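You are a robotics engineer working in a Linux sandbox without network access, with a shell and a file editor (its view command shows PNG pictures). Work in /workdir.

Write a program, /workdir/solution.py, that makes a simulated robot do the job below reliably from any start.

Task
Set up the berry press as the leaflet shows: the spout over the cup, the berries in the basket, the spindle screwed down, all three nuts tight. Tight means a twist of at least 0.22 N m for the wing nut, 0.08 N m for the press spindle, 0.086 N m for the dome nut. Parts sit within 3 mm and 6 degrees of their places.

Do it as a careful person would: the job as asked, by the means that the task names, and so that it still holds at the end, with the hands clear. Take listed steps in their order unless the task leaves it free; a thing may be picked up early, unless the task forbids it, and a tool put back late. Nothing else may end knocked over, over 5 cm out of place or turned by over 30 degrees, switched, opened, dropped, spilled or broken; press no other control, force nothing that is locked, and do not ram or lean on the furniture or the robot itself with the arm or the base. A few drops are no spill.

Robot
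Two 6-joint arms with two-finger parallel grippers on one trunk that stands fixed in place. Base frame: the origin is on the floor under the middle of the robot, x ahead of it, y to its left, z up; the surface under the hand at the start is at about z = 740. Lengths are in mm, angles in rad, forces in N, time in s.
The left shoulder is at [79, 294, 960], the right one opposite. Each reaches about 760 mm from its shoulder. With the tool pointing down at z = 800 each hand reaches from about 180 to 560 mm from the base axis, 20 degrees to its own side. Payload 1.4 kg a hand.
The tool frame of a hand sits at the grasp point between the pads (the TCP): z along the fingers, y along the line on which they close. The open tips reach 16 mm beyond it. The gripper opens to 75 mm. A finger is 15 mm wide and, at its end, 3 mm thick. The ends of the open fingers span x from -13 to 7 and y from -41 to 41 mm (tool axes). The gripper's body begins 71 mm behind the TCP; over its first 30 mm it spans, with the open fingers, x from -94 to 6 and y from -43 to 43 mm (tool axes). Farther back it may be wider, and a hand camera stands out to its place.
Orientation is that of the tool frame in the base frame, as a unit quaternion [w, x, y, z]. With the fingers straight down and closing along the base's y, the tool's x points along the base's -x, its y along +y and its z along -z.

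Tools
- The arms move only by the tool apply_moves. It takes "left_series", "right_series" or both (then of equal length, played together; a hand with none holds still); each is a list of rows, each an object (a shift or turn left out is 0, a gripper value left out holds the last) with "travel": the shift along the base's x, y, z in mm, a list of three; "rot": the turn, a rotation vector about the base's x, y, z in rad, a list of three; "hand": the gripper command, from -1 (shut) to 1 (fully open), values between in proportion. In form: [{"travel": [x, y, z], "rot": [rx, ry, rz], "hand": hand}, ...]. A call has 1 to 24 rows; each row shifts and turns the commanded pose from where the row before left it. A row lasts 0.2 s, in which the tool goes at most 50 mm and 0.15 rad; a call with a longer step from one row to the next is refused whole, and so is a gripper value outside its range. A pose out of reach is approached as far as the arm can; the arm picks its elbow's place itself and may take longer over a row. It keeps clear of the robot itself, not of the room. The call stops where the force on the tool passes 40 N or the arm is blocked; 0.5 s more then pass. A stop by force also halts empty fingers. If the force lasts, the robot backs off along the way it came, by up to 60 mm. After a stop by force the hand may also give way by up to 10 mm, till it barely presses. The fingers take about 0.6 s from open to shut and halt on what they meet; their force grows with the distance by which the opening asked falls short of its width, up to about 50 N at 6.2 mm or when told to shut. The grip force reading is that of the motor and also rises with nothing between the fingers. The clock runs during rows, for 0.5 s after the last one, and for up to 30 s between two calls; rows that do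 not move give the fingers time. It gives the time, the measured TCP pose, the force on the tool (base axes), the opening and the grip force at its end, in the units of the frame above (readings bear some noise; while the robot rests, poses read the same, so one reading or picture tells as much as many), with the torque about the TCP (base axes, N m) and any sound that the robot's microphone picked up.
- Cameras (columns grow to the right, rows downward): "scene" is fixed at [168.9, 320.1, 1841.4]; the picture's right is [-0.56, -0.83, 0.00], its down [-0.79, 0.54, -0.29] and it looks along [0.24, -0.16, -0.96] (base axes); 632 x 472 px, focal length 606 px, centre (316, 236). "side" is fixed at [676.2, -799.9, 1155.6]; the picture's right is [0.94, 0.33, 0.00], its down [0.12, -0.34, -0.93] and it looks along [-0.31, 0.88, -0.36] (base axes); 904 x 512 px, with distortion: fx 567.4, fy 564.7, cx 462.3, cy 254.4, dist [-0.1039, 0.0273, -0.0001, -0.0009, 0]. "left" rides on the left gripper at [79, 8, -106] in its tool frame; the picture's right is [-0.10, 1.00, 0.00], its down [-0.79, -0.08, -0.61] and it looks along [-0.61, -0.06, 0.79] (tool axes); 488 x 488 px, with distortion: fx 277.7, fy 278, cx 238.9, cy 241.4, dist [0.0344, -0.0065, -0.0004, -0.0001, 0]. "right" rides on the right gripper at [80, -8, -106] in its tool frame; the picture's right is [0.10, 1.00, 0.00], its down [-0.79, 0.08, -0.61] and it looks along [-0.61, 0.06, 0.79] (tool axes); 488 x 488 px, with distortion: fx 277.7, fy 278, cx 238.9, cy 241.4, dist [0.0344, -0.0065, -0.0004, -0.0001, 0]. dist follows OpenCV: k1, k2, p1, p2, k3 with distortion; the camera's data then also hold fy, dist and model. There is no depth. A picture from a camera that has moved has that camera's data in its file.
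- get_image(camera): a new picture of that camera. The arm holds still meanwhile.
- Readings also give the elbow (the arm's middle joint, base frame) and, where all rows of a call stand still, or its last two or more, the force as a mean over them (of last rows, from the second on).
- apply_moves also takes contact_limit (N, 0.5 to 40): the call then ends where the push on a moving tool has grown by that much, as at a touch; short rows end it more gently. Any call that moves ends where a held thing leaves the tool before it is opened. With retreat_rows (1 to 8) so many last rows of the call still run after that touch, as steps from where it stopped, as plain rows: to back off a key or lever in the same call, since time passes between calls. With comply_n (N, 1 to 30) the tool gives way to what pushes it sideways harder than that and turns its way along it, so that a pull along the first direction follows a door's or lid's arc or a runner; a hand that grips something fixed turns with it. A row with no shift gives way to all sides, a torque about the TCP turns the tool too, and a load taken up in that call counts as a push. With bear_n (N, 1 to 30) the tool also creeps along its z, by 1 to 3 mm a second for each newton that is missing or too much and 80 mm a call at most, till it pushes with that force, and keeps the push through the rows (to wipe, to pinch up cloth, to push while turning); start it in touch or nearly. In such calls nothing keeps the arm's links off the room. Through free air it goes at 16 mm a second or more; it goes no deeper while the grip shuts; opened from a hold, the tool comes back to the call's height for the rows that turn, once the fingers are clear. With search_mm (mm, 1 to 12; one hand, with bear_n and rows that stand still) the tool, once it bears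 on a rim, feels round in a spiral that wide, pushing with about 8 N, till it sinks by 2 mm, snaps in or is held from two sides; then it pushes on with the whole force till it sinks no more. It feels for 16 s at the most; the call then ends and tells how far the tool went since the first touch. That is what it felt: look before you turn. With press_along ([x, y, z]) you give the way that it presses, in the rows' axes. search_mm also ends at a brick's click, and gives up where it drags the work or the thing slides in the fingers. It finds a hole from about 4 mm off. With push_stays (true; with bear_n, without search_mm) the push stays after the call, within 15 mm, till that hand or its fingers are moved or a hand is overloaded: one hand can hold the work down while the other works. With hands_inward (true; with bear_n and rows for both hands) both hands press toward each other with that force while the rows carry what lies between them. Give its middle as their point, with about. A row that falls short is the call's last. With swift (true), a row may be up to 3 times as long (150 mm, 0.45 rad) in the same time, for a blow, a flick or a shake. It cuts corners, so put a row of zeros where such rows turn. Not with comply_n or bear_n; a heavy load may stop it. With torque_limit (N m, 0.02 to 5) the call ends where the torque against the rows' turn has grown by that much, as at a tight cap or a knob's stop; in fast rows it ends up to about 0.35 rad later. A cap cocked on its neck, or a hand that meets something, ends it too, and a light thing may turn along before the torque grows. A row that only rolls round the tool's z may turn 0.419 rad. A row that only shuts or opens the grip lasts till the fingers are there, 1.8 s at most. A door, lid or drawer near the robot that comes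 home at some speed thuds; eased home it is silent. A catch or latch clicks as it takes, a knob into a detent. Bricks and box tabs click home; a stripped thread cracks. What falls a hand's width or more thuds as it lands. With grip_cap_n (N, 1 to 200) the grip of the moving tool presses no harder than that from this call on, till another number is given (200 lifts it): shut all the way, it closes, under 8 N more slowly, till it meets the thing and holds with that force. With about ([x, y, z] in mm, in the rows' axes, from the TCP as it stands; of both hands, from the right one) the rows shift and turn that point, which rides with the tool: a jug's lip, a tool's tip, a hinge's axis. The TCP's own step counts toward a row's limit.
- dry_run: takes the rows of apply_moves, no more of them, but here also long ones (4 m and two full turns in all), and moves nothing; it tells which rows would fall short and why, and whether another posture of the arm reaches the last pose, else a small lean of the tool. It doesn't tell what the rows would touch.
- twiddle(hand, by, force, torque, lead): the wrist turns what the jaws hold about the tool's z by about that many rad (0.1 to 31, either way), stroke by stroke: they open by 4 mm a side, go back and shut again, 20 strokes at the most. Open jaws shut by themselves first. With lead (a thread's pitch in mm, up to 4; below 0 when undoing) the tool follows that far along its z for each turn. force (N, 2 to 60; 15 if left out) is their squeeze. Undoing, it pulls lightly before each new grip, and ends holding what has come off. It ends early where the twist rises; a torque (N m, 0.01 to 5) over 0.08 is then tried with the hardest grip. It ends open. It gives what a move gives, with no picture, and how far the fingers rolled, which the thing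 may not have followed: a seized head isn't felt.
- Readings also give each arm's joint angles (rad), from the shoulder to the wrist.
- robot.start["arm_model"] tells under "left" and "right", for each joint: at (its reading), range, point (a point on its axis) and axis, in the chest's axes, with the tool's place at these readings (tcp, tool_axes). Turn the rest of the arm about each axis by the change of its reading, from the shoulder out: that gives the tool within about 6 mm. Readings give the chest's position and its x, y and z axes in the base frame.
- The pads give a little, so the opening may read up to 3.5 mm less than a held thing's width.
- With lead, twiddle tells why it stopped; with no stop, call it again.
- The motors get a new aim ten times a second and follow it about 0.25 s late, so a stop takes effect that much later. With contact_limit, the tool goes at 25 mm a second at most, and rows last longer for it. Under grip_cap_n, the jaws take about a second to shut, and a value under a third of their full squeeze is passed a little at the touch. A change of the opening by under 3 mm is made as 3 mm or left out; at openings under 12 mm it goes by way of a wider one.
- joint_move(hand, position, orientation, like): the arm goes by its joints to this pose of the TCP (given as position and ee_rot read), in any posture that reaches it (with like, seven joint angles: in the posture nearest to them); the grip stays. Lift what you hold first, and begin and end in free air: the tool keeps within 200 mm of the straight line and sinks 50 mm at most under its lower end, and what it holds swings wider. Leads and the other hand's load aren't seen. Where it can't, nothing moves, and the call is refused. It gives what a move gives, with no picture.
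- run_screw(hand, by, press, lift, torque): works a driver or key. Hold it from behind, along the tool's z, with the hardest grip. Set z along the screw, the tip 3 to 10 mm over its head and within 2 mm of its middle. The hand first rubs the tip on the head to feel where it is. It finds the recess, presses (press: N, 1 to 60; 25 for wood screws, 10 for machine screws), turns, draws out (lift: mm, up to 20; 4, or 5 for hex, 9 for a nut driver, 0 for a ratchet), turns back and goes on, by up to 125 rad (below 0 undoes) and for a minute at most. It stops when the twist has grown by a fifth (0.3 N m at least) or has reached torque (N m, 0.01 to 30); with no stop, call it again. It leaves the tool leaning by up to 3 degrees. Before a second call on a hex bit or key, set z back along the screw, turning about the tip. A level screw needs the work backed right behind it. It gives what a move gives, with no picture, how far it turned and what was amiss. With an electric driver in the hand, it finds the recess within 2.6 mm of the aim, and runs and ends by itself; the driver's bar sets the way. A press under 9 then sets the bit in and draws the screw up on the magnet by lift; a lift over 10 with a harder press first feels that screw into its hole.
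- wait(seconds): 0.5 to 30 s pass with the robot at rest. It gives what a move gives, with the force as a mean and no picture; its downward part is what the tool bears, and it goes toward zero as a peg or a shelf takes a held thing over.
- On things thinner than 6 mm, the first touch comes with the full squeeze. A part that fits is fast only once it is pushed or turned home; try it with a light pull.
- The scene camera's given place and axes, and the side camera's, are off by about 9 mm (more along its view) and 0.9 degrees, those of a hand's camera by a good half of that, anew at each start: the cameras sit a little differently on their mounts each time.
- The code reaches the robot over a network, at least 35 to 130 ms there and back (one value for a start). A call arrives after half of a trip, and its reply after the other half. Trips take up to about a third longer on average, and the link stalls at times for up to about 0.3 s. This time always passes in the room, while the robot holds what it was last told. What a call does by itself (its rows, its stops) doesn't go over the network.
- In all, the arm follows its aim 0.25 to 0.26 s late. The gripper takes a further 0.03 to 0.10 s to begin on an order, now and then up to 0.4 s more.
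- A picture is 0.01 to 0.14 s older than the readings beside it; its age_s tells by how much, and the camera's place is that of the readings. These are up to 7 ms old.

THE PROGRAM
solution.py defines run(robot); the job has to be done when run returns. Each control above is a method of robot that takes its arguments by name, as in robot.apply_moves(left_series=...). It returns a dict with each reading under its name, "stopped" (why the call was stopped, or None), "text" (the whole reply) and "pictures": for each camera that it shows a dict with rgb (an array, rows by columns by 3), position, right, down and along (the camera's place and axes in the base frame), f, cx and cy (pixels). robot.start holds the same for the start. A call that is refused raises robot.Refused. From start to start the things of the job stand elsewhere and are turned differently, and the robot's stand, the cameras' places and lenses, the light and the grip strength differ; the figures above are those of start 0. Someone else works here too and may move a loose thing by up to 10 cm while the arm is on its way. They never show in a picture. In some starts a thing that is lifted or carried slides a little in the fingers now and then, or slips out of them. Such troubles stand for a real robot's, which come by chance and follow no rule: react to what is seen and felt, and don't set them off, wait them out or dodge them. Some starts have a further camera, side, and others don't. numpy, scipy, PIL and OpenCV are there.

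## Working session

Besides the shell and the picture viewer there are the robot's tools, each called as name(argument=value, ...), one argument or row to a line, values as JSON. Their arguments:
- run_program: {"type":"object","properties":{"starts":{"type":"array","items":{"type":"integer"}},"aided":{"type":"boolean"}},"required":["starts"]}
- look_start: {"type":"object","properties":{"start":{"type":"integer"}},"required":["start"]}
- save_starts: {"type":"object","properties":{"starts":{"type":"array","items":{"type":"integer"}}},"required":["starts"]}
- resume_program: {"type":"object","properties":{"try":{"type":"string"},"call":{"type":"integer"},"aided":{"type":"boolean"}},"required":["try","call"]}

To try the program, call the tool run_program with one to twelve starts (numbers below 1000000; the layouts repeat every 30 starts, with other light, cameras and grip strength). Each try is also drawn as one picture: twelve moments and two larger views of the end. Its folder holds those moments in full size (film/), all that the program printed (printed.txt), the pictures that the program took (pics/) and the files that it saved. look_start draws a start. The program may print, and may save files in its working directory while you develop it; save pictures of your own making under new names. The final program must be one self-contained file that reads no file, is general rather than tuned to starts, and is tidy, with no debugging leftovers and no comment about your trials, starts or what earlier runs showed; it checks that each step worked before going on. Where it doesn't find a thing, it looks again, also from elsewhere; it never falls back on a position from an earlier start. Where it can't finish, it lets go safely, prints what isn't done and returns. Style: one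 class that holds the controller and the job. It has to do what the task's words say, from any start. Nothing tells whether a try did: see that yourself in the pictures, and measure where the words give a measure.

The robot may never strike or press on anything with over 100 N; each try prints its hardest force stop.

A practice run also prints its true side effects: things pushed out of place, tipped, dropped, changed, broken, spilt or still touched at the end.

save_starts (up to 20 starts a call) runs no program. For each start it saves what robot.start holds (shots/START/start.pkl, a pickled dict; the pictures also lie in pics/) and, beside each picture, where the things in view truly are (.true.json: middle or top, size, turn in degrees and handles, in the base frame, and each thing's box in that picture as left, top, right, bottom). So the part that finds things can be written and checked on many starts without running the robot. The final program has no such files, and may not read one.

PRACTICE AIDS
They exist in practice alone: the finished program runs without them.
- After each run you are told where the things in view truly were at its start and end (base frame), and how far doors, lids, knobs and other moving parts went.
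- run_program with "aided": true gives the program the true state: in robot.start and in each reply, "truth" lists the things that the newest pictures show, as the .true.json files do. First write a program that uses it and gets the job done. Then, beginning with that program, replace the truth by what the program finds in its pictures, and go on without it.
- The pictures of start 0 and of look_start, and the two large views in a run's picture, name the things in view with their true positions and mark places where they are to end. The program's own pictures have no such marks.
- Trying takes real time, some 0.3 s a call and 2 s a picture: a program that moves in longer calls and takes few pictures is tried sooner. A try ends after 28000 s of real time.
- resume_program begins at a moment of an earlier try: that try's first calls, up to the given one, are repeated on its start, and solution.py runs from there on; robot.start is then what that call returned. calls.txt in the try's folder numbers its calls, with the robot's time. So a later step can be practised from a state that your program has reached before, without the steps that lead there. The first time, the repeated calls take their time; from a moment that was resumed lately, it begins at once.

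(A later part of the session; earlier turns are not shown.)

```bash
cd /workdir && cat src/p7_handle.py
```

```text
    # ------------------------------------------------------------ taking and putting down

    def take(self, arm, part, grip, grasp):
        """Takes a part; grasp is the tool's pose in its frame. Returns False if it lies too unlike what was planned for."""
        lift, planned = part.lift(grip) * UP, self.pose_of(part)
        self.make_way(arm)
        for _ in range(3):
            self.travel(arm, shifted(self.pose_of(part) @ grasp, lift), grip.open)
            T = self.pinpoint(arm, part)
            if T is None:
                part.trust = 0
                raise Trouble("the %s is not where it was" % part.name)
            if norm(offset(T, planned) * (1, 1, 0, 0, 0, 100)) > 20 or arm.slack(T @ grasp) < 0:
                return False
            miss = offset(shifted(T @ grasp, lift), arm.tool())
            if norm(miss[:2]) < 12 and norm(miss[3:]) < 0.2:
                break
        ray = unit(T[:3, 3] - (arm.tool() @ arm.mount)[:3, 3])
        lead = self.straight(arm, arm.tool(), shifted(T @ grasp, 0.6 * lift), 15)
        lead += [arm.solve(shifted(T @ grasp, h * UP)) for h in np.arange(0.6 * lift[2] - 8, 14, -8)]
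        if grip.grounded and part.seat is None:
            self.peck(arm, T @ grasp, 8, lead)
            error = self.depth_error(ray, arm.tool()[2, 3] - (T @ grasp)[2, 3], 3)
            T = shifted(T, error)
            dbg("   touch", error)
            if norm(offset(arm.tool(), T @ grasp)[:2]) > 2:
                self.peck(arm, T @ grasp)
        else:
            self.land(arm, T @ grasp, lead, 2.5)
        self.pick_up(arm, part, grip, T, grasp)
        return True

    def pick_up(self, arm, part, grip, T, grasp):
        """Shuts the fingers on a part at the pose T, and lifts it."""
        dbg("   at grasp", show(offset(arm.tool(), T @ grasp)))
        self.fingers(arm, 0, grip.squeeze)
        dbg("   gap", arm.gap, show(offset(arm.tool(), T @ grasp)), self.force(arm))
        if not grip.fits(arm.gap):
            raise Trouble("the fingers missed the " + part.name)
        held = inv(arm.tool()) @ T
        arm.load, arm.grip, part.spot, part.seat = part, grip, None, None
        arm.load_pose = arm.load_guess = shifted(held, (0, -(held @ grasp)[1, 3], 0))
        self.rise(arm, 0.5 * part.lift(grip))

    def feel_load(self, arm, view):
        """Finds from a picture how the load sits between the fingers, in which it may have slid."""
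        part, tool = arm.load, arm.tool()
        across = unit(tool[:3, 1] * (1, 1, 0))
        axes = np.transpose([np.cross(across, UP), across, UP])
        guess, turn = tool @ arm.load_guess, 0.02 if part.turns < 24 else 0.001
        T, share = self.refit(view, part, guess, (2, 0.7, 0.6 if arm.grip.grounded else 1.2), 0.02, turn, axes)
        poses = [turned(guess, tool[:3, 3], angle * tool[:3, 1]) for angle in np.arange(-24, 25, 3) * DEG]
        found = view.search(part.solids, poses, disc_of_shifts(12, 1.2) @ axes[:, [0, 2, 1]].T, self.screens(view, part, guess))
        slid, slid_share = self.refit(view, part, found[0][1], (1.5, 0.7, 1.5), 0.04, turn, axes) if found else (T, 0)
        if slid_share > max(1.2 * share + 0.06, part.enough):
            dbg("   SLID", show(offset(slid, guess)))
            arm.load_pose = arm.load_guess = inv(tool) @ slid
        elif share > part.enough:
            arm.load_pose = inv(tool) @ T

    def let_go(self, arm, spare, rise):
        """Opens the fingers and lifts the hand off. Returns the pose at which the part was left."""
        T, arm.load = self.pose_of(arm.load), None
        self.fingers(arm, min(arm.grip.width + spare, 75))
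        self.rise(arm, rise)
        return T

    def put_down(self, arm, T, tool):
        """Sets the load on the table at the pose T, with the tool at about this pose."""
        part = arm.load
        self.travel(arm, shifted(tool, 18 * UP))
        self.feel_load(arm, self.look(arm))
        spot = *(T @ inv(part.rest))[:2, 3], yaw_of(self.pose_of(part) @ inv(part.rest))
        goal = flat(*spot) @ part.rest @ inv(arm.load_pose)
        self.slide(arm, shifted(goal, -5 * UP), 6)
        dbg("   put", show(offset(arm.tool(), goal)), self.force(arm))
        left = self.let_go(arm, arm.grip.spare, part.lift(arm.grip)) @ inv(part.rest)
        part.spot = np.array([*left[:2, 3], yaw_of(left)])
        self.unsettle(part, 5, 0.1)

    def set_down(self, arm):
        """Puts the load on the best free spot that the hand can reach as it holds it."""
        part, grip = arm.load, copy(arm.grip)
        grip.grasps, grip.strains = (part.alike @ inv(arm.load_pose))[None], np.zeros(1)
        spots, spot_costs = self.free_spots(part)
        costs = self.hold_costs(arm, grip, spots, part.lift(grip))[:, 0]
        for i in np.argsort(costs.min(1) + spot_costs)[:150]:
            option = self.clear_hold(arm, part, spots[i], grip.grasps[0], costs[i], part.lift(grip), grip.open)
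            if option:
                return self.put_down(arm, spots[i], option[1])
        raise Trouble("there is no place to put the %s down" % part.name)

    def set_aside(self, part, keep_out):
        """Moves a part to a free spot outside these outlines."""
        leg = self.plan_carry(part, {arm: (np.zeros(len(part.grip.grasps)), {}) for arm in self.arms}, keep_out)
        dbg("ASIDE", part.name, leg.arm.name, leg.place[:3, 3])
        if self.take(leg.arm, part, leg.grip, leg.grasp):
            self.put_down(leg.arm, leg.place, leg.tool)

    # ------------------------------------------------------------ fitting

    def seat_for(self, part):
        """Where in the frame a part is to end."""
        return pose(p=np.add(part.step.place, self.parts[part.step.on].seat[:3, 3] if part.step.on else 0))

    def end_holds(self, part):
        """For each arm, the costs and the holds with which it can let go of a part at its place."""
        step = part.step
        yaws = np.arange(0, PI, 15 * DEG) if part.kind == "wing" else [0]
        poses = [self.pose_of(self.frame) @ self.seat_for(part) @ pose(rot_z(yaw), step.release * UP) for yaw in yaws]
        return {arm: self.clear_holds(arm, part, part.grip, poses, step.entry - step.release + 15, part.grip.width + 9)
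                for arm in self.arms}

    def fetch(self, part):
        """Takes a part, by way of the table where need be. Returns the arm, and the part's turn in the frame."""
        for _ in range(9):
            _, arm, grip, grasp, T, tool, last = self.plan_carry(part, self.end_holds(part))
            dbg("PLAN", part.name, arm.name, "last" if last else T[:3, 3], "lean %.0f %.0f" % tuple(np.arctan2(-t[2, 0], -t[2, 2]) / DEG for t in (self.pose_of(part) @ grasp, tool)), arm.solve(tool), self.robot.t)
            if self.take(arm, part, grip, grasp):
                if last:
                    return arm, yaw_of(inv(self.pose_of(self.frame)) @ tool @ inv(grasp))
                self.put_down(arm, T, tool)
        raise Trouble("the %s could not be brought to the frame" % part.name)

    def visit_press(self, arm, goal, gap=None):
        """Takes the tool to the pose goal by the frame, and makes sure that the frame is there."""
        goal = inv(self.pose_of(self.frame)) @ goal
        self.make_way(arm)
        self.travel(arm, self.pose_of(self.frame) @ goal, gap)
        if self.sight(arm, self.look(arm), self.frame, 0.25) is None:
            self.find_again([self.frame])
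            self.make_way(arm)
            self.travel(arm, self.pose_of(self.frame) @ goal, gap)

    def look_at_press(self, arm, name=None):
        """Finds the frame in a new picture, and the named part on it. Returns the view and the frame's pose."""
        view = self.look(arm)
        frame = self.sight(arm, view, self.frame, 0.25)
        frame = self.pose_of(self.frame) if frame is None else frame
        if name:
            part = self.parts[name]
            T, share = self.refit(view, part, frame @ part.seat, (1.2, 1.2, 0.5), 0.005, 0.01 if part.turns < 24 else 0.001)
            if share > 0.3:
                part.seat[:2, 3] = (inv(frame) @ T)[:2, 3]
        return view, frame

    def aim_at_seat(self, arm, yaw):
        """From a new picture, the tool's pose that has the load on its seat with this turn."""
        view, frame = self.look_at_press(arm, arm.load.step.on)
        self.feel_load(arm, view)
        return frame @ self.seat_for(arm.load) @ pose(rot_z(yaw)) @ inv(arm.load_pose)

    def line_up(self, arm, yaw):
        """Hovers with the load over what takes it. Returns the tool's pose for the seat."""
        height = arm.load.step.entry + 11
        tool = self.pose_of(self.frame) @ self.seat_for(arm.load) @ pose(rot_z(yaw)) @ inv(arm.load_pose)
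        self.visit_press(arm, shifted(tool, height * UP))
        for _ in range(3):
            tool = self.aim_at_seat(arm, yaw)
            miss = offset(shifted(tool, height * UP), arm.tool())
            dbg("   line up", show(miss))
            if norm(miss[:2]) < 4 and norm(miss[3:]) < 0.035 and abs(miss[2]) < 6:
                break
            self.follow(arm, [arm.solve(shifted(tool, (height + h) * UP)) for h in (7, 4, 1.5, 0)])
        return tool

    def peck(self, arm, rim, depth=5, lead=()):
        """Comes straight down from a little above the pose rim, and bears lightly on what is there."""
        now = arm.tool()
        if now[2, 3] < rim[2, 3] + 6:
            self.follow(arm, [arm.solve(shifted(now, h * UP)) for h in np.arange(rim[2, 3] - now[2, 3] + 9, 0, -6)[::-1]])
            self.resync(arm)
            lead = self.straight(arm, arm.tool(), shifted(rim, 12 * UP), 15)
        self.follow(arm, [*lead, *(arm.solve(shifted(rim, h * UP)) for h in (11, 7, 4, 1.5, -0.5, -0.6 * depth, -depth))])

    @staticmethod
    def depth_error(ray, height, doubt):
        """How far off a thing is that was felt this much higher than seen, given the doubt about its depth along ray."""
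        height, spread = np.clip(height, -7, 7), doubt ** 2 * ray[2] * ray
        return np.append(spread[:2] * height / (spread[2] + 0.7), height)

    def wiggle(self, arm, radius):
        """Presses the load down lightly while it circles and rocks a little."""
        T, centre, path = arm.tool(), self.pose_of(arm.load)[:3, 3], []
        for k in range(1, 18):
            u = min(k / 8, (17 - k) / 3, 1) * rot_z(k * 2 * PI / 6.5)[:, 0]
            path.append(arm.solve(shifted(turned(T, centre, 1.5 * DEG * u), radius * u)))
        self.follow(arm, path, force=-3 * UP)

    def sink(self, arm, z):
        """Lowers the load till the tool is at this height or goes no farther."""
        for _ in range(4):
            before = arm.tool()[2, 3]
            if before < z + 0.5:
                break
            self.slide(arm, shifted(arm.tool(), (z - before - 3) * UP), 6)
            if arm.tool()[2, 3] > z + 0.5:
                self.wiggle(arm, 1.5)
            dbg("   sink", arm.tool()[2, 3] - z, self.force(arm))
            if arm.tool()[2, 3] > before - 1:
                break

    def work_in(self, arm, yaw):
        """Feels the load into what takes it, and turns it onto its thread if it has one."""
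        part, step = arm.load, arm.load.step
        tool = self.line_up(arm, yaw)
        ray = unit(self.pose_of(part)[:3, 3] - (arm.tool() @ arm.mount)[:3, 3])
        ahead = unit(ray * (1, 1, 0))
        margin = min((step.entry - step.release) / 2, 3)
        for a, b in SEARCH:
            self.peck(arm, shifted(tool, step.entry * UP + a * ahead + b * np.cross(UP, ahead)))
            x = offset(arm.tool(), tool)
            if step.entry > step.release:
                self.wiggle(arm, 3)
            dbg("   work in", a, b, show(x)[:3], show(offset(arm.tool(), tool)), "entry", step.entry, self.force(arm))
            if arm.tool()[2, 3] < tool[2, 3] + step.entry - margin:
                self.sink(arm, tool[2, 3] + step.release)
            tool = self.aim_at_seat(arm, yaw)
            miss = offset(arm.tool(), tool)
            dbg("   seen", show(miss))
            if part.kind in THREADS:
                if norm(miss[:2]) < 3 and self.catch_thread(arm):
                    return
            elif miss[2] < step.release + margin and norm(miss[:2]) < step.play + 1:
                return
            if miss[2] > step.entry - 3:
                tool = shifted(tool, self.depth_error(ray, miss[2] - step.entry, 2 if part.size < 30 else 1))
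        raise Trouble("the %s does not go in" % part.name)

    def inspect(self, part, arm=None):
        """Looks at a part on the frame, first from where this arm is. Returns how far it lies from its seat.

        That is a shift, a lean and a turn. A part that isn't seen from any side counts as lost.
        """
        spread = (0.5, 0.5, 3) if part.kind in THREADS else (1.5, 1.5, 2)
        marks, eyes = apply(self.pose_of(part), part.cloud[::9]), []
        for k in range(4):
            if k or not arm:
                arm = self.go_look(marks, np.ones(len(marks)), eyes)[0]
            view, frame = self.look_at_press(arm)
            T, share = self.refit(view, part, frame @ part.seat, spread, 0.015, 0.03 if part.turns < 24 else 0.001)
            spout = view.spout_turns(part, T, 0.02, self.screens(view, part, T)) if part.kind == "pan" else [(1,)]
            if share > part.enough and spout and spout[0][0] > SPOUT:
                seat = inv(frame) @ T
                part.seat = pose(rot_z(yaw_of(seat)), seat[:3, 3])
                turn = wrap(yaw_of(seat), 2 * PI / part.turns) * (part.turns < 24 and part.kind not in THREADS)
                dbg("   SEAT", part.name, show(np.r_[offset(seat, self.seat_for(part))[:3], lean_of(seat), 0, turn]))
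                return np.append(offset(seat, self.seat_for(part))[:3], (lean_of(seat), turn))
        self.lose(part)
        raise Trouble("the %s is not seen in its place" % part.name)
```

```bash
cd /workdir && cat src/p8_screw.py src/p9_drag.py
```

```text
    # ------------------------------------------------------------ screwing

    @staticmethod
    def arc(arm, T, centre, start, end, step=0.14):
        """Readings that turn the pose T about the upright through centre, from one angle to another."""
        angles = np.linspace(start, end, int(abs(end - start) / step) + 2)[1:]
        return [arm.solve(turned(T, centre, angle * UP)) for angle in angles]

    def swing(self, arm, part, T, centre):
        """The longest run of angles, as (low, high), through which the hand at T can turn about centre."""
        angles = np.arange(-120, 121, 5) * DEG + wrap(arm.bearing(centre) - yaw_of(T) - PI)
        tools = np.array([turned(T, centre, a * UP) for a in angles])
        able = np.minimum(arm.slack(tools), arm.slack(shifted(tools, 10 * UP))) > 0.035
        if able.any():
            able[able] = self.room(arm, arm.solve(tools[able]), part.grip.width + 20, [part], False) > 0
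        runs = [run for run in np.split(np.arange(len(able)), np.flatnonzero(np.diff(able)) + 1) if able[run[0]]]
        return tuple(angles[max(runs, key=len)[[0, -1]]]) if runs else (0, 0)

    def room_to_catch(self, arm, yaw):
        """The turn nearest to yaw from which the hand can screw its load on a little."""
        T = self.pose_of(self.frame) @ self.seat_for(arm.load) @ pose(rot_z(yaw), arm.load.step.release * UP)
        low, high = self.swing(arm, arm.load, T @ inv(arm.load_pose), T[:3, 3])
        return yaw + np.clip(0, low + CATCH, high)

    def stays_put(self, arm):
        """Whether the load stays where it is under a light pull."""
        before = arm.q
        self.follow(arm, [before] * 3, force=7 * UP)
        rise = arm.tool()[2, 3] - arm.tool(before)[2, 3]
        dbg("   pull", rise)
        if rise < 5:
            self.follow(arm, [before] * 3)
        return rise < 5

    def catch_thread(self, arm):
        """Turns the load on a little. Returns whether it has taken on its thread."""
        self.follow(arm, self.arc(arm, arm.tool(), self.pose_of(arm.load)[:3, 3], 0, -CATCH, 0.1), force=-2.5 * UP)
        return self.stays_put(arm)

    def screwing_hold(self, part):
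        """The arm and the hold that turn a part farthest in a stroke, and the angles of that stroke."""
        options, T = [], self.pose_of(part)
        for arm, lean in product(self.arms, np.array([15, 10, 20, 5, 26, 33]) * DEG):
            tool = T @ pinch(THREADS[part.kind].grip * UP, 0, lean, 3)
            low, high = self.swing(arm, part, tool, T[:3, 3])
            options.append((min(high - low, 205 * DEG) - abs(lean - 15 * DEG), arm, tool, low, high))
        return max(options, key=lambda option: option[0])[1:]

    def stroke(self, arm, thread, hold, centre, start, end, push):
        """Turns the gripped part from one angle toward another. Returns the angle reached, and whether it's tight.

        The twist that the robot reads holds its joints' friction too, so it has to be well above the one asked for.
        """
        angle, firm = start, 0
        while angle > end + 0.03:
            path = self.arc(arm, hold, centre, angle, end, 0.2)
            stopped = self.send(arm, self.commands(arm, path, -push * UP), torque_limit=0.07 + 0.5 * thread.tight, swift=True)
            angle = angle + wrap(yaw_of(arm.tool()) - yaw_of(hold) - angle + PI / 2) - PI / 2 if stopped else end
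            dbg("   stroke %.0f %.0f" % (angle / DEG, end / DEG), self.twist(arm), stopped and stopped[:70], arm.tool()[2, 3] - hold[2, 3])
            if not stopped and self.twist(arm) < 0.17:
                break
            for step in range(16):
                self.follow(arm, self.arc(arm, hold, centre, angle, angle - 0.05, 0.03), force=-push * UP)
                angle -= 0.05
                dbg("      step", self.twist(arm))
                firm += self.twist(arm) > 1.3 * thread.tight + 0.13
                if firm > 3 or self.twist(arm) > thread.tight + 0.4:
                    return angle, True
                if not firm and (angle < end - 0.1 or step > 1 and self.twist(arm) < 0.13):
                    break
        return angle, False

    def screw_down(self, part):
        """Turns a part that has taken on its thread, stroke by stroke, till it is tight on its seat."""
        thread, seat = THREADS[part.kind], self.seat_for(part)
        arm, hold, low, high = self.screwing_hold(part)
        dbg("SCREW", part.name, arm.name, "lean %.0f" % (lean_of(hold) / DEG - 180), low / DEG, high / DEG)
        if part.kind == "wing":
            low = (low + high - PI) / 2
        first = part.seat
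        grasp = inv(self.pose_of(part)) @ hold
        yaw, angle = 0.0, None
        for stroke in range(int((first[2, 3] - seat[2, 3] + 5) / thread.pitch * 2 * PI / np.clip(high - low, 1, PI)) + 4):
            start = min(low + 0.15 + (yaw - low - 0.15) % PI, high) if part.kind == "wing" else high
            if angle is None:
                T = self.pose_of(self.frame) @ pose(first[:3, :3], part.seat[:3, 3])
                self.visit_press(arm, shifted(turned(T @ grasp, T[:3, 3], start * UP), 25 * UP), thread.open)
                frame = self.look_at_press(arm)[1]
            T = frame @ pose(first[:3, :3], part.seat[:3, 3])
            hold, centre = T @ grasp, T[:3, 3]
            if angle is not None:
                self.follow(arm, self.arc(arm, shifted(hold, 4 * UP), centre, angle, start, 0.35), swift=True)
            self.land(arm, turned(hold, centre, start * UP), tolerance=2.5)
            self.fingers(arm, 0)
            dbg("   regrip", arm.gap, self.robot.t)
            if not part.grip.fits(arm.gap):
                raise Trouble("the fingers missed the " + part.name)
            angle, tight = self.stroke(arm, thread, hold, centre, start, low, 2 * (stroke < 2))
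            yaw = angle
            z = max(part.seat[2, 3] - (start - angle) / (2 * PI) * thread.pitch, seat[2, 3])
            part.seat = pose(first[:3, :3] @ rot_z(yaw), (*seat[:2, 3], z))
            self.fingers(arm, thread.open)
            if arm.calls > 8:
                self.resync(arm)
            if tight:
                self.rise(arm, 35)
                dbg("   count", z - seat[2, 3])
                if min(z - seat[2, 3], self.inspect(part, arm)[2]) < 2:
                    part.seat = pose(first[:3, :3] @ rot_z(yaw), seat[:3, 3])
                    return
                angle = None
        self.rise(arm, 35)
        part.caught = self.inspect(part, arm)[2] < part.step.release - 2
        raise Trouble("the %s does not get tight" % part.name)

    # ------------------------------------------------------------ bringing the frame within reach

    def shortfall(self, spots):
        """How far a frame at each of these spots stands beyond where the hands can screw on it."""
        along = np.stack([np.cos(spots[..., 2]), np.sin(spots[..., 2])], -1)
        points = spots[..., None, :2] + along[..., None, :] * [[-POST_X], [0], [POST_X]]
        distances = np.min([norm(points - arm.base[:2], axis=-1) for arm in self.arms], 0)
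        return (distances - (437, 475, 437)).max(-1)

    @staticmethod
    def towed(spot, post, heading, length):
        """The spots of a frame whose post at this x is drawn so far this way: it follows like a trailer."""
        hitch = np.array([post, 15.0])
        bend = wrap(spot[2] + np.arctan2(hitch[1], hitch[0]) - heading)
        yaw = spot[2] - bend + 2 * np.arctan(np.tan(bend / 2) * np.exp(-length / 170))
        x = spot[0] + post * (np.cos(spot[2]) - np.cos(yaw)) + length * np.cos(heading)
        y = spot[1] + post * (np.sin(spot[2]) - np.sin(yaw)) + length * np.sin(heading)
        return np.where(np.abs(bend)[..., None] < 115 * DEG, np.stack([x, y, yaw], -1), np.nan)

    @staticmethod
    def post_hold(arm, point):
        return pinch(np.array([point[0], point[1], TABLE + 108]), arm.bearing(point), 40 * DEG, 9)

    def plan_pulls(self):
        """The cheapest series of pulls that brings the frame within reach, and the parts in its way."""
        loose = [part for part in self.standing([self.frame]) if part.seat is None]
        outlines = [part.footprint(self.pose_of(part)) for part in loose]
        rims, firsts = np.vstack(outlines) @ (1, 1j), np.cumsum([0, *map(len, outlines[:-1])])
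        prices = np.array([3 if part.grip else 1e3 for part in loose])
        plate, feet = np.array(BASE_PLATE), np.array([80, -80, 40j, -55j])
        headings, lengths = np.meshgrid(np.arange(0, 2 * PI, 12 * DEG), np.arange(0, 261, 20.0), indexing="ij")
        beam, best = [(0.0, self.frame.spot, np.zeros(len(loose), bool), [])], (np.inf,)
        for _ in range(3):
            options = []
            for (cost, spot, cleared, pulls), post in product(beam, (-POST_X, POST_X)):
                spots = self.towed(spot, post, headings, lengths)
                middle, turn = spots[..., :2] @ (1, 1j), np.exp(1j * spots[..., 2])
                gaps = np.minimum.reduceat(outside(plate, planar((rims - middle[..., None]) * turn[..., None].conj())), firsts, -1)
                struck = cleared | np.logical_or.accumulate(gaps < np.minimum(gaps[:, :1] - 2, 8 + lengths[..., None] / 10), 1)
                brink = outside(self.area, planar(middle[..., None] + turn[..., None] * feet)).max(-1)
                rear = (middle[..., None] + turn[..., None] * (plate @ (1, 1j))).real.min(-1) - STAND[0]
                able = (brink < np.maximum(brink[:, :1], -2)) & (rear > np.minimum(rear[:, :1] - 1, 45))
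                able[:, 0] = True
                shortfall = self.shortfall(spots)
                costs = cost + 1.5 + lengths / 80 + (struck & ~cleared) @ prices
                for arm in self.arms:
                    way = np.abs(middle + turn * post - complex(*arm.base[:2]))
                    within = np.logical_and.accumulate(able & (way > 260) & (way < 615), 1) & (lengths > 30)
                    hopes = np.where(within, costs + np.maximum(shortfall + 25, 0) / 12, np.inf)
                    for i, k in enumerate(hopes.argmin(1)):
                        pull = Pull(arm, post, headings[i, k], lengths[i, k], spots[i, :k + 1])
                        options.append((hopes[i, k], shortfall[i, k], costs[i, k], spots[i, k], struck[i, k], pulls + [pull]))
            beam = []
            for hope, shortfall, *state in sorted(options, key=lambda option: option[0]):
                if hope > 500 or len(beam) == 25:
                    break
                if self.can_pull(state[3][-1]):
                    beam.append(state)
                    if shortfall < -8 and hope < best[0]:
                        best = hope, state[3], [part for part, hit in zip(loose, state[2]) if hit]
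        if len(best) == 1:
            raise Trouble("the frame cannot be brought within reach")
        return best[1:]

    def can_pull(self, pull):
        """Whether the hand and the arm have room at both ends of a pull."""
        for spot in pull.spots[[0, -1]]:
            frame = flat(*spot)
            tool = self.post_hold(pull.arm, apply(frame, (pull.post, 0, 0)))
            seated = [part for part in self.standing() if part.seat is not None]
            extra = [(self.frame, frame)] + [(part, frame @ part.seat) for part in seated]
            balls = np.vstack([moved_balls(tool, hand_balls(40)), pull.arm.chain(pull.arm.solve(tool))[1]])
            if pull.arm.slack(tool) < 0.05 or self.clearance(balls, [self.frame, *seated], extra).min() < 4:
                return False
        return True

    def draw(self, pull):
        """Takes the frame by a post, eases its weight and draws it along."""
        arm, way, length = pull.arm, rot_z(pull.heading)[:, 0], min(pull.length, 140)
        self.visit_press(arm, shifted(self.post_hold(arm, apply(self.pose_of(self.frame), (pull.post, 0, 0))), 50 * UP), 44)
        post = apply(self.look_at_press(arm)[1], (pull.post, 0, 0))
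        start = self.post_hold(arm, post)
        self.land(arm, start, self.straight(arm, arm.tool(), shifted(start, 14 * UP), 15), 4)
        self.fingers(arm, 0)
        force, done = 10 * UP, 0.0
        while 9 < arm.gap < 18 and done < length - 6 and norm(force[:2]) < 24:
            goal = self.post_hold(arm, post + min(done + 15, length + 4) * way)
            self.lean_on(arm, arm.solve(goal), force)
            miss = offset(goal, arm.tool())[:3] * (1, 1, 0)
            force = force + 0.12 * miss + 0.18 * (miss @ way) * way
            done = offset(self.post_hold(arm, post + done * way), arm.tool())[:3] @ -way + done
            dbg("   draw %.0f" % done, force, miss, self.force(arm))
        for _ in range(2):
            self.lean_on(arm, arm.q, 0)
        self.fingers(arm, 44)
        self.frame.spot = self.towed(self.frame.spot, pull.post, pull.heading, done)
        self.unsettle(self.frame, 12, 0.15)
        self.rise(arm, 50)
        self.look_at_press(arm)
        if done < 15:
            raise Trouble("the frame does not follow")

    def lean_on(self, arm, q, force):
        """Eases the commands over to those that hold the readings q with this force."""
        if self.send(arm, np.linspace(arm.inverse(arm.command), q + arm.push(q, force), 4)[1:]):
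            raise Trouble("the %s arm was stopped: %s" % (arm.name, self.reply["stopped"]))

    def bring_frame(self):
        """Draws the frame within reach, after setting aside what lies in its way."""
        for _ in range(16):
            if self.shortfall(self.frame.spot) < 0:
                return
            pulls, in_way = self.plan_pulls()
            dbg("PULLS", self.frame.spot, [(p.arm.name, p.post, round(p.heading / DEG), p.length) for p in pulls], [p.name for p in in_way])
            if in_way:
                rim = self.frame.footprint(pose()) * 1.2 @ (1, 1j)
                self.set_aside(in_way[0], [planar(pull.spots[:, :2] @ [[1], [1j]] + np.exp(1j * pull.spots[:, 2:]) * rim).reshape(-1, 2)
                                           for pull in pulls])
            else:
                self.draw(pulls[0])
        raise Trouble("the frame is still out of reach")
```

```bash
cd /workdir && cat src/pa_survey.py src/pb_job.py dev/hooks.py dev/t_f.py dev/build.py
```

```text
    # ------------------------------------------------------------ finding things

    def finds(self, view, parts, others):
        """What a picture shows of these parts, no two in one place: (odds, weight of the evidence, kind, pose)."""
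        grid = grid_of(self.table, *TABLE_HALF + 10, 3)
        contrast, matches = contrasts(view.tints(grid)), []
        for kind in {part.kind: None for part in parts}:
            alike = [part for part in parts if part.kind == kind]
            part = min(alike, key=lambda part: part.trust)
            points = [np.append(each.spot[:2], TABLE) for each in alike
                      if each.spot is not None and view.shown(each, self.pose_of(each), others) > 0.3]
            reaches = [0.4 * part.radius + 28] * len(points)
            for point in view.blobs(part, grid, contrast, others) if part.trust < SURE else ():
                if all(norm((point - each)[:2]) > 0.3 * part.radius + 15 for each in points):
                    points.append(point)
                    reaches.append(0.6 * part.radius + (30 if kind == "basket" else 8))
            missing = len(alike)
            for point, reach in zip(points, reaches):
                found = view.match(part, point, reach, others) if missing else []
                matches += [(odds, part, T) for odds, T in found if odds > -4]
                missing -= any(odds > 6 for odds, _ in found)
        matches.sort(key=lambda match: -match[0])
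        outlines = [cv2.convexHull(view.project(apply(T, part.cloud)).astype(np.float32)) for _, part, T in matches]
        free, finds = np.ones(len(matches), bool), []
        for i, (odds, part, T) in enumerate(matches):
            if not free[i] or odds < -1.5:
                continue
            lead = odds + 2
            for k, (rival, other, place) in enumerate(matches):
                shared = cv2.intersectConvexConvex(outlines[i], outlines[k])[0]
                if free[k] and shared > 0.4 * min(cv2.contourArea(outlines[i]), cv2.contourArea(outlines[k])):
                    free[k] = False
                    if other is not part or abs(wrap(offset(place, T)[5], 2 * PI / part.yaws)) > 0.3:
                        lead = min(lead, 2 * (odds - rival))
            sharp = min(1, max(1.3, part.radius / 40) / view.grain(T[:3, 3])) * view.shown(part, T, others)
            finds.append((odds, min(lead, 5) * sharp ** 2 + 0.02 * (odds + 2), part.kind, T))
        return finds

    def scan(self, view, arm=None, parts=None):
        """Notes what a picture shows of the things on the table."""
        loads = [each.load for each in self.arms if each.load]
        loose = [part for part in parts or self.parts.values() if part.seat is None and part not in loads]
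        others = [(part.solids, self.pose_of(part)) for part in self.standing(loose) + loads]
        for kinds in ROUNDS:
            group, eye = [part for part in loose if part.kind in kinds], inv(view.T)
            screens = {part: self.pose_of(part) for part in group if part.top > 100 and part.spot is not None}
            for odds, weight, kind, T in self.finds(view, group, others) if group else ():
                T = view.T @ eye @ T
                alike = [part for part in group if part.kind == kind]
                same = [part for part in alike if part.spot is not None and norm(
                    (part.spot_at(T) - part.spot) * (1, 1, 100)) < 20 + 0.1 * part.radius + 10 * view.grain(T[:3, 3])]
                part = max(same, key=lambda part: part.trust) if same else min(alike, key=lambda part: part.trust, default=None)
                dbg("   find", kind, "%.1f" % weight, part and part.name, "same" * len(same), T[:2, 3])
                if part is None or not same and weight < part.trust:
                    continue
                group = [each for each in group if each is not part]
                if not same or part.trust < min(weight, 1):
                    part.spot, part.trust = part.spot_at(T), part.trust * bool(same)
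                    self.unsettle(part, 25, 0.15)
                part.trust += weight if arm else min(weight, 1.5)
                if odds > 2 or part.top > 100:
                    screens[part] = T
                if arm and weight > 0.5 and part.name != "leaflet":
                    before = inv(view.T)
                    self.sight(arm, view, part, part.enough, flat(*part.spot_at(T), (T @ inv(part.rest))[2, 3]) @ part.rest)
                    screens = {each: view.T @ before @ place for each, place in screens.items()}
            others += [(part.solids, T) for part, T in screens.items()]

    @staticmethod
    def prospects(cameras, points):
        """How likely each of these hand cameras is to make out a thing at each of the points."""
        rays = points - cameras[:, None, :3, 3]
        x, y, z = np.moveaxis(rays @ cameras[:, :3, :3], -1, 0)
        beside_fingers = (np.abs(x) < 0.72 * z) & (y < -0.12 * z) | (np.abs(x) < 0.15 * z) & (y < 0.35 * z)
        distance = norm(rays, axis=2)
        near = np.minimum(np.minimum(distance / 220, 320 / distance), 0.92) ** 1.5
        return (beside_fingers & (y > -0.72 * z)) * near * np.sqrt(np.abs(rays[..., 2]) / distance)

    def go_look(self, points, chances, eyes, arms=None):
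        """Takes a hand to where it is likeliest to see a thing that has these chances to be at the points.

        It keeps away from the earlier places of the camera in eyes, and adds the new one.
        Returns the arm, and how well it sees each point.
        """
        tall = [part for part in self.standing() if part.top > 100]
        lowest = TABLE + (90 if len(tall) == 2 else 240)
        likely = np.argsort(-chances)[:300] if np.sort(chances)[-300:].sum() > 0.8 * chances.sum() else slice(0, None, 4)
        options = []
        for arm in arms or self.arms:
            tools = arm.views[arm.views[:, 2, 3] > lowest]
            cameras = tools @ arm.mount
            fresh = np.prod([1 - 0.9 * np.exp(-(norm(cameras[:, :3, 3] - eye, axis=1) / 120) ** 2) for eye in eyes], 0)
            fresh = fresh * (1 - norm(tools[:, :3, 3] - arm.tool()[:3, 3], axis=1) / 3000)
            options += zip(self.prospects(cameras, points[likely]) @ chances[likely] * fresh, fresh, [arm] * len(tools), tools)
        best = (0,)
        for hope, fresh, arm, T in sorted(options, key=lambda option: -option[0]):
            if hope < 1.15 * best[0] or hope == 0:
                break
            if self.room(arm, [arm.solve(T)], 75).min() < 35:
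                continue
            eye = apply(T, arm.mount[:3, 3])
            shown = self.prospects((T @ arm.mount)[None], points)[0] * ~ROBOT.hides(points, eye)
            for part in tall:
                back = inv(self.pose_of(part))
                local = apply(back, points)
                shown *= ~hidden(part.solids, local, apply(back, eye)) | (norm(local, axis=1).max() < part.size)
            best = max(best, (shown[likely] @ chances[likely] * fresh, arm, T, shown, eye), key=lambda option: option[0])
        if len(best) == 1:
            raise Trouble("no hand can look there")
        _, arm, T, shown, eye = best
        eyes.append(eye)
        self.make_way(arm)
        self.travel(arm, T, None if arm.load else 75)
        return arm, shown

    def locate(self, parts, looks):
        """Looks from place after place till these parts are surely found."""
        points = grid_of(shifted(self.table, 12 * UP), *TABLE_HALF - 15, 20).reshape(-1, 3)
        unseen, eyes = 1.0 * (self.clearance(np.c_[points, 0 * points[:, 0]], self.parts.values()) > 0), []
        for _ in range(looks):
            chances = 0
            for part in parts:
                if part.trust < (1 if part.name == "leaflet" else SURE):
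                    chances += unseen / len(points) * (1 if part.spot is None else 0.2)
                    if part.spot is not None:
                        variance = self.covariance[part.slot, part.slot][0, 0] + 400 + 0.2 * part.radius ** 2
                        bell = np.exp(-0.5 * ((points[:, :2] - part.spot[:2]) ** 2).sum(1) / variance)
                        chances += np.sqrt(unseen) * bell / (bell.sum() + 1e-9)
            if not np.any(chances):
                return
            arm, shown = self.go_look(points, chances, eyes)
            dbg("LOOK", arm.name, eyes[-1], self.robot.t, {p.name: round(p.trust, 1) for p in parts if p.trust < SURE})
            self.scan(self.look(arm), arm)
            unseen *= 1 - shown

    def overview(self):
        """Parks both hands, and scans the scene camera's picture."""
        for arm in sorted(self.arms, key=lambda arm: -arm.side * arm.tool()[1, 3]):
            self.park(arm)
        self.scan(View(self.robot.get_image(camera="scene")["pictures"]["scene"]))

    def survey(self):
        """Finds everything on the table, and calibrates the hands' cameras and the arms on the way."""
        frame = self.frame
        self.scan(View(self.robot.start["pictures"]["scene"]), parts=[frame, self.parts["leaflet"]])
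        self.overview()
        for arm in self.arms:
            pictures = []
            for gap in (30, 75):
                self.fingers(arm, gap)
                pictures.append((self.robot.get_image(camera=arm.name)["pictures"][arm.name], gap))
            dbg("mount", self.fit_mount(arm, pictures))
        if frame.trust < 1:
            self.locate([frame], 20)
        if frame.trust < 1:
            raise Trouble("the frame is not found")
        before = frame.spot.copy()
        marks = [(x, 0, z) for x in (-POST_X, POST_X) for z in (20, 160)] + [(0, RING_Y, 15), (0, 0, PLATTER)]
        for arm in self.arms:
            eyes = []
            for _ in range(3):
                self.go_look(apply(self.pose_of(frame), marks), np.ones(len(marks)), eyes, [arm])
                self.scan(self.look(arm), arm, [frame])
            dbg("CAL", arm.errors / DEG, frame.spot)
        error = (frame.spot - before) * (1, 1, 0)
        self.table = shifted(self.table, error)
        for part in self.standing([frame]):
            part.spot += error
        self.locate(list(self.parts.values()), 24)
        corners = apply(self.table, [(*corner, 0) for corner in (TABLE_HALF - 35) * list(product((-1, 1), repeat=2))])
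        self.area = np.vstack([corners[:, :2], *[part.footprint(self.pose_of(part)) for part in self.standing() if part.trust > SURE]])

    def lose(self, part):
        """Notes that a part has left a hand or its seat, and may be anywhere near."""
        T = self.pose_of(part)
        dbg("LOST", part.name, T[:3, 3])
        for arm in self.arms:
            arm.load = None if arm.load is part else arm.load
        part.spot, part.seat, part.trust, part.caught = np.append(T[:2, 3], yaw_of(T)), None, 0, False

    def find_again(self, parts):
        """Looks for parts that aren't where they were thought to be."""
        for part in parts:
            part.trust = 0
            self.unsettle(part, 60, 1)
        self.overview()
        self.locate(parts, 14)

    # ------------------------------------------------------------ the steps

    def insert(self, part):
        """Brings a part to its place in the frame, and leaves it there; one with a thread has then taken on it."""
        if part.name == "yoke" or min(costs.min() for costs, _ in self.end_holds(part).values()) > 3.4:
            self.bring_frame()
        arm, yaw = self.fetch(part)
        self.work_in(arm, self.room_to_catch(arm, yaw) if part.kind in THREADS else yaw)
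        self.leave(arm, part.step.release if part.kind in THREADS else 0)
        return arm

    def leave(self, arm, height):
        """Lets go of the load, which is to stay this high over its seat."""
        part = arm.load
        yaw = yaw_of(inv(self.pose_of(self.frame)) @ self.pose_of(part))
        part.seat, part.caught = self.seat_for(part) @ pose(rot_z(yaw), height * UP), part.kind in THREADS
        self.let_go(arm, 14 if part.caught else 9, 40)

    def mount(self, part):
        """Does the leaflet's step for one part, and checks it."""
        for thing in (self.frame, part):
            if thing.trust < FOUND:
                raise Trouble("the %s is not found" % thing.name)
        arm = None if part.caught else self.insert(part)
        if part.caught:
            self.screw_down(part)
        elif part.kind != "berries":
            miss = self.inspect(part, arm)
            if norm(miss[:2]) > part.step.play + 1.2 or miss[2] > 2.5 or np.abs(miss[3:]).max() > 4 * DEG:
                raise Trouble("the %s does not sit right" % part.name)
            part.seat[2, 3] = self.seat_for(part)[2, 3]

    def free_hand(self, arm):
        """After trouble, gets a hand clear of the work, and puts down what it still holds."""
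        arm.command = arm.forward(arm.q)
        self.resync(arm)
        part = arm.load
        if part and not arm.grip.fits(arm.gap):
            self.lose(part)
        if not arm.load:
            self.fingers(arm, min(arm.gap + 16, 75))
            return self.rise(arm, 30)
        miss = (inv(self.pose_of(self.frame) @ self.seat_for(part)) @ self.pose_of(part))[:3, 3]
        if norm(miss[:2]) < 15 and miss[2] < part.step.entry + 5:
            if self.stays_put(arm):
                return self.leave(arm, miss[2])
            self.rise(arm, part.step.entry + 10 - miss[2])
        self.set_down(arm)

    def persist(self, step, *parts):
        """Tries a step again after trouble, with the hands freed and whatever is lost sought anew."""
        for attempt in range(TRIES):
            try:
                if attempt:
                    for arm in self.arms:
                        self.free_hand(arm)
                    lost = [part for part in self.parts.values() if part.trust < FOUND and part.name != "leaflet"]
                    if lost and parts:
                        self.find_again(lost)
                return step(*parts)
            except (Trouble, self.robot.Refused) as trouble:
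                print("Trouble:", trouble)
        raise Trouble("%d tries failed" % TRIES)

    def withdraw(self):
        """Leaves both hands empty and clear of the work."""
        for arm in self.arms:
            if arm.load:
                self.free_hand(arm)
        for arm in self.arms:
            self.park(arm)

    def work(self):
        to_do = list(STEPS)
        try:
            self.persist(self.survey)
            while to_do:
                self.persist(self.mount, self.parts[to_do[0]])
                dbg("DONE", to_do[0], self)
                del to_do[0]
            print("The press is set up.")
        except Trouble as trouble:
            print("Not done: %s (%s)." % (", ".join(to_do), trouble))
        try:
            self.persist(self.withdraw)
        except Trouble:
            print("The hands could not be withdrawn.")


def run(robot):
    BerryPress(robot).work()

import sys, pickle, time, os, traceback
ORDER = list(STEPS)
np.set_printoptions(precision=2, suppress=True, linewidth=200)
sys.stdout = open('out.txt', 'w', buffering=1)
NAMES = {'berry press frame': 'frame', 'enamel juice cup': 'cup', 'spouted juice pan': 'pan', 'grooved drain disc': 'disc',
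         'perforated press basket': 'basket', 'muslin berry parcel': 'berries', 'pressing plate': 'plate', 'press yoke': 'yoke',
         'cross handle': 'handle', 'wing nut': 'wing', 'press spindle': 'spindle', 'dome nut': 'dome', 'spindle holder': 'holder', 'leaflet': 'leaflet'}
def truth_spots(things):
    out = {}
    for t in things:
        k = NAMES.get(t['name'], t['name']); c = np.array(t['centre']); R = rot_z(t['yaw'] * DEG)
        if k == 'wing': k = 'wing 2' if 'wing 1' in out else 'wing 1'
        p = c + R @ [0, {'frame': 34, 'pan': 16}.get(k, 0), 0]
        out[k] = np.array([p[0], p[1], (t['yaw'] - 90 * (k == 'spindle')) * DEG])
    return out
class Counting:
    def __init__(s, robot): s.r = robot; s.n = 0; s.start = robot.start; s.Refused = robot.Refused; s.log = []; s.truth = robot.start.get('truth'); s.t = 0
    def __getattr__(s, k):
        f = getattr(s.r, k)
        def g(**kw):
            r = f(**kw); s.n += 1
            if 'truth' in r and r['truth']: s.truth = r['truth']
            s.t = r.get('time_s', s.t)
            with open('calls.pkl', 'ab') as fh: pickle.dump((s.n, k, kw, {a: b for a, b in r.items() if a != 'pictures'}), fh)
            if r.get('stopped'): print('   !! call', s.n, k, 'stopped:', r['stopped'])
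            snd = [l for l in r.get('text', '').split('\n') if 'sound' in l or 'heard' in l]
            if snd: print('   !! call', s.n, snd)
            return r
        return g
def overlay(view, items, name, sc=2):
    im = cv2.resize(view.rgb[:, :, ::-1], None, fx=sc, fy=sc, interpolation=cv2.INTER_CUBIC)
    for px, col in zip(items, [(0, 255, 0), (255, 255, 0), (255, 0, 255), (0, 255, 255)] * 5):
        for u, v in px:
            cv2.circle(im, (int(((u + .5) * sc - .5) * 16), int(((v + .5) * sc - .5) * 16)), 9, col, -1, cv2.LINE_AA, 4)
    os.makedirs('ov', exist_ok=True); cv2.imwrite('ov/%s.jpg' % name, im, [1, 88])
def show(x): return np.r_[x[:3], np.array(x[3:]) / DEG].round(2)
def _true_rel(j, part, T):
    if not j.robot.truth or part.spot is not None: return ''
    th = [t for t in j.robot.truth if NAMES.get(t['name']) == part.kind]; F = truth_spots(j.robot.truth).get('frame')
    if not th or F is None or getattr(j, '_seen', None) is None: return ''
    mid = {'pan': (0, -16, 10)}.get(part.kind, (0, 0, part.points[:, 2].max() / 2))
    mine = apply(inv(j._seen) @ T, mid); t = min(th, key=lambda t: norm(apply(inv(flat(*F)), t['centre']) - mine))
    return 'ERR %s tilt %s' % (j._seen[:3, :3] @ (mine - apply(inv(flat(F[0], F[1], F[2] + wrap(yaw_of(j._seen) - F[2]).clip(-0.009, 0.009))), t['centre'])), t['tilt'])
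_lap = BerryPress.look_at_press
def _lap2(j, arm, name=None):
    j._seen = None; v, j._seen = _lap(j, arm, name); return v, j._seen
BerryPress.look_at_press = _lap2
def _note(j, view, part, T, others, share, x, chi):
    if not hasattr(view, 'tag'): view.tag = '%04d' % j.robot.n; view.items = []
    view.items.append(view.samples(part.solids, T, others)[1]); overlay(view, view.items, view.tag)
    print('   see', view.tag, part.name, 'share %.2f chi %.1f' % (share, chi), show(x), _true_rel(j, part, T))
    os.makedirs('fits', exist_ok=True)
    with open('fits/%s.pkl' % view.tag, 'ab') as f:
        pickle.dump(dict(part=part.name, T=T, cam=view.T, share=share, tools=[(a.name, a.tool(), a.gap, a.load and a.load.name) for a in j.arms],
                         others={p.name: j.pose_of(p) for p in j.parts.values()}, seated=[p.name for p in j.parts.values() if p.seat is not None]), f)
BerryPress.note = _note
def save_state(j, name, **extra):
    d = {k: v for k, v in vars(j).items() if not callable(v) and k not in ('robot', 'reply', 'parts', 'arms', 'left', 'right', 'frame')}
    parts = {k: {a: v for a, v in vars(p).items() if a not in ('solids', 'grip', 'grips', 'cloud', 'grasps', 'size', 'points', 'step', 'enough', 'alike', 'top', 'radius', 'tint', 'weight')} for k, p in j.parts.items()}
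    class P(pickle.Pickler):
        def persistent_id(s, o): return o.name if isinstance(o, (Arm, Part)) else [(p.name, p.grips.index(o)) for p in j.parts.values() if o in p.grips][0] if isinstance(o, Grip) else None
    os.makedirs('ck', exist_ok=True)
    with open('ck/%s.pkl' % name, 'wb') as f: P(f).dump((d, [dict(vars(a)) for a in j.arms], parts, extra, j.robot.n))
    print('CHECKPOINT', name, 'call', j.robot.n, 't', j.robot.t)
def load_state(j, run, name):
    import glob
    class U(pickle.Unpickler):
        def persistent_load(s, k): return j.parts[k[0]].grips[k[1]] if isinstance(k, tuple) else j.left if k == 'left' else j.right if k == 'right' else j.parts[k]
    d, arms, parts, extra, n = U(open(sorted(glob.glob('/workdir/runs/%s*/ck/%s.pkl' % (run, name)))[0], 'rb')).load()
    vars(j).update(d); j.robot.n = n
    for a, v in zip(j.arms, arms): vars(a).update(v)
    for k, v in parts.items(): vars(j.parts[k]).update({a: b for a, b in v.items() if a != 'grip'})
    return extra
def true_of(j, *names, cam='scene'):
    j.robot.get_image(camera=cam)
    for t in j.robot.truth:
        if NAMES.get(t['name']) in names: print('   TRUE', {k: v for k, v in t.items() if k not in ('box', 'size')})
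def dbg(*a):
    if a and a[0] == 'DONE': save_state(a[2], a[1] + '_done'); print('cpu %.0f' % time.process_time())
    else: print(*a)

def run(robot):
    robot = Counting(robot); j = BerryPress(robot)
    _survey = j.survey
    def survey():
        _survey(); save_state(j, 'survey')
        print('SPOTS', {p.name: (None if p.spot is None else p.spot.round(1).tolist(), round(p.trust, 1)) for p in j.parts.values()})
    j.survey = survey
    try:
        j.work()
    except Exception:
        print('CRASH', traceback.format_exc())
    print('END t', robot.t, 'cpu', time.process_time(), 'calls', robot.n)
import glob,sys
src=''.join(open(f).read() for f in sorted(glob.glob('/workdir/src/p*.py')))
open('/workdir/dev/core.py','w').write(src)
if len(sys.argv)>1 and sys.argv[1]=='final':
    open('/workdir/solution.py','w').write(src)
elif len(sys.argv)>1:
    open('/workdir/solution.py','w').write(src+'\n'+open('/workdir/dev/hooks.py').read()+'\n'+open(sys.argv[1]).read())
```

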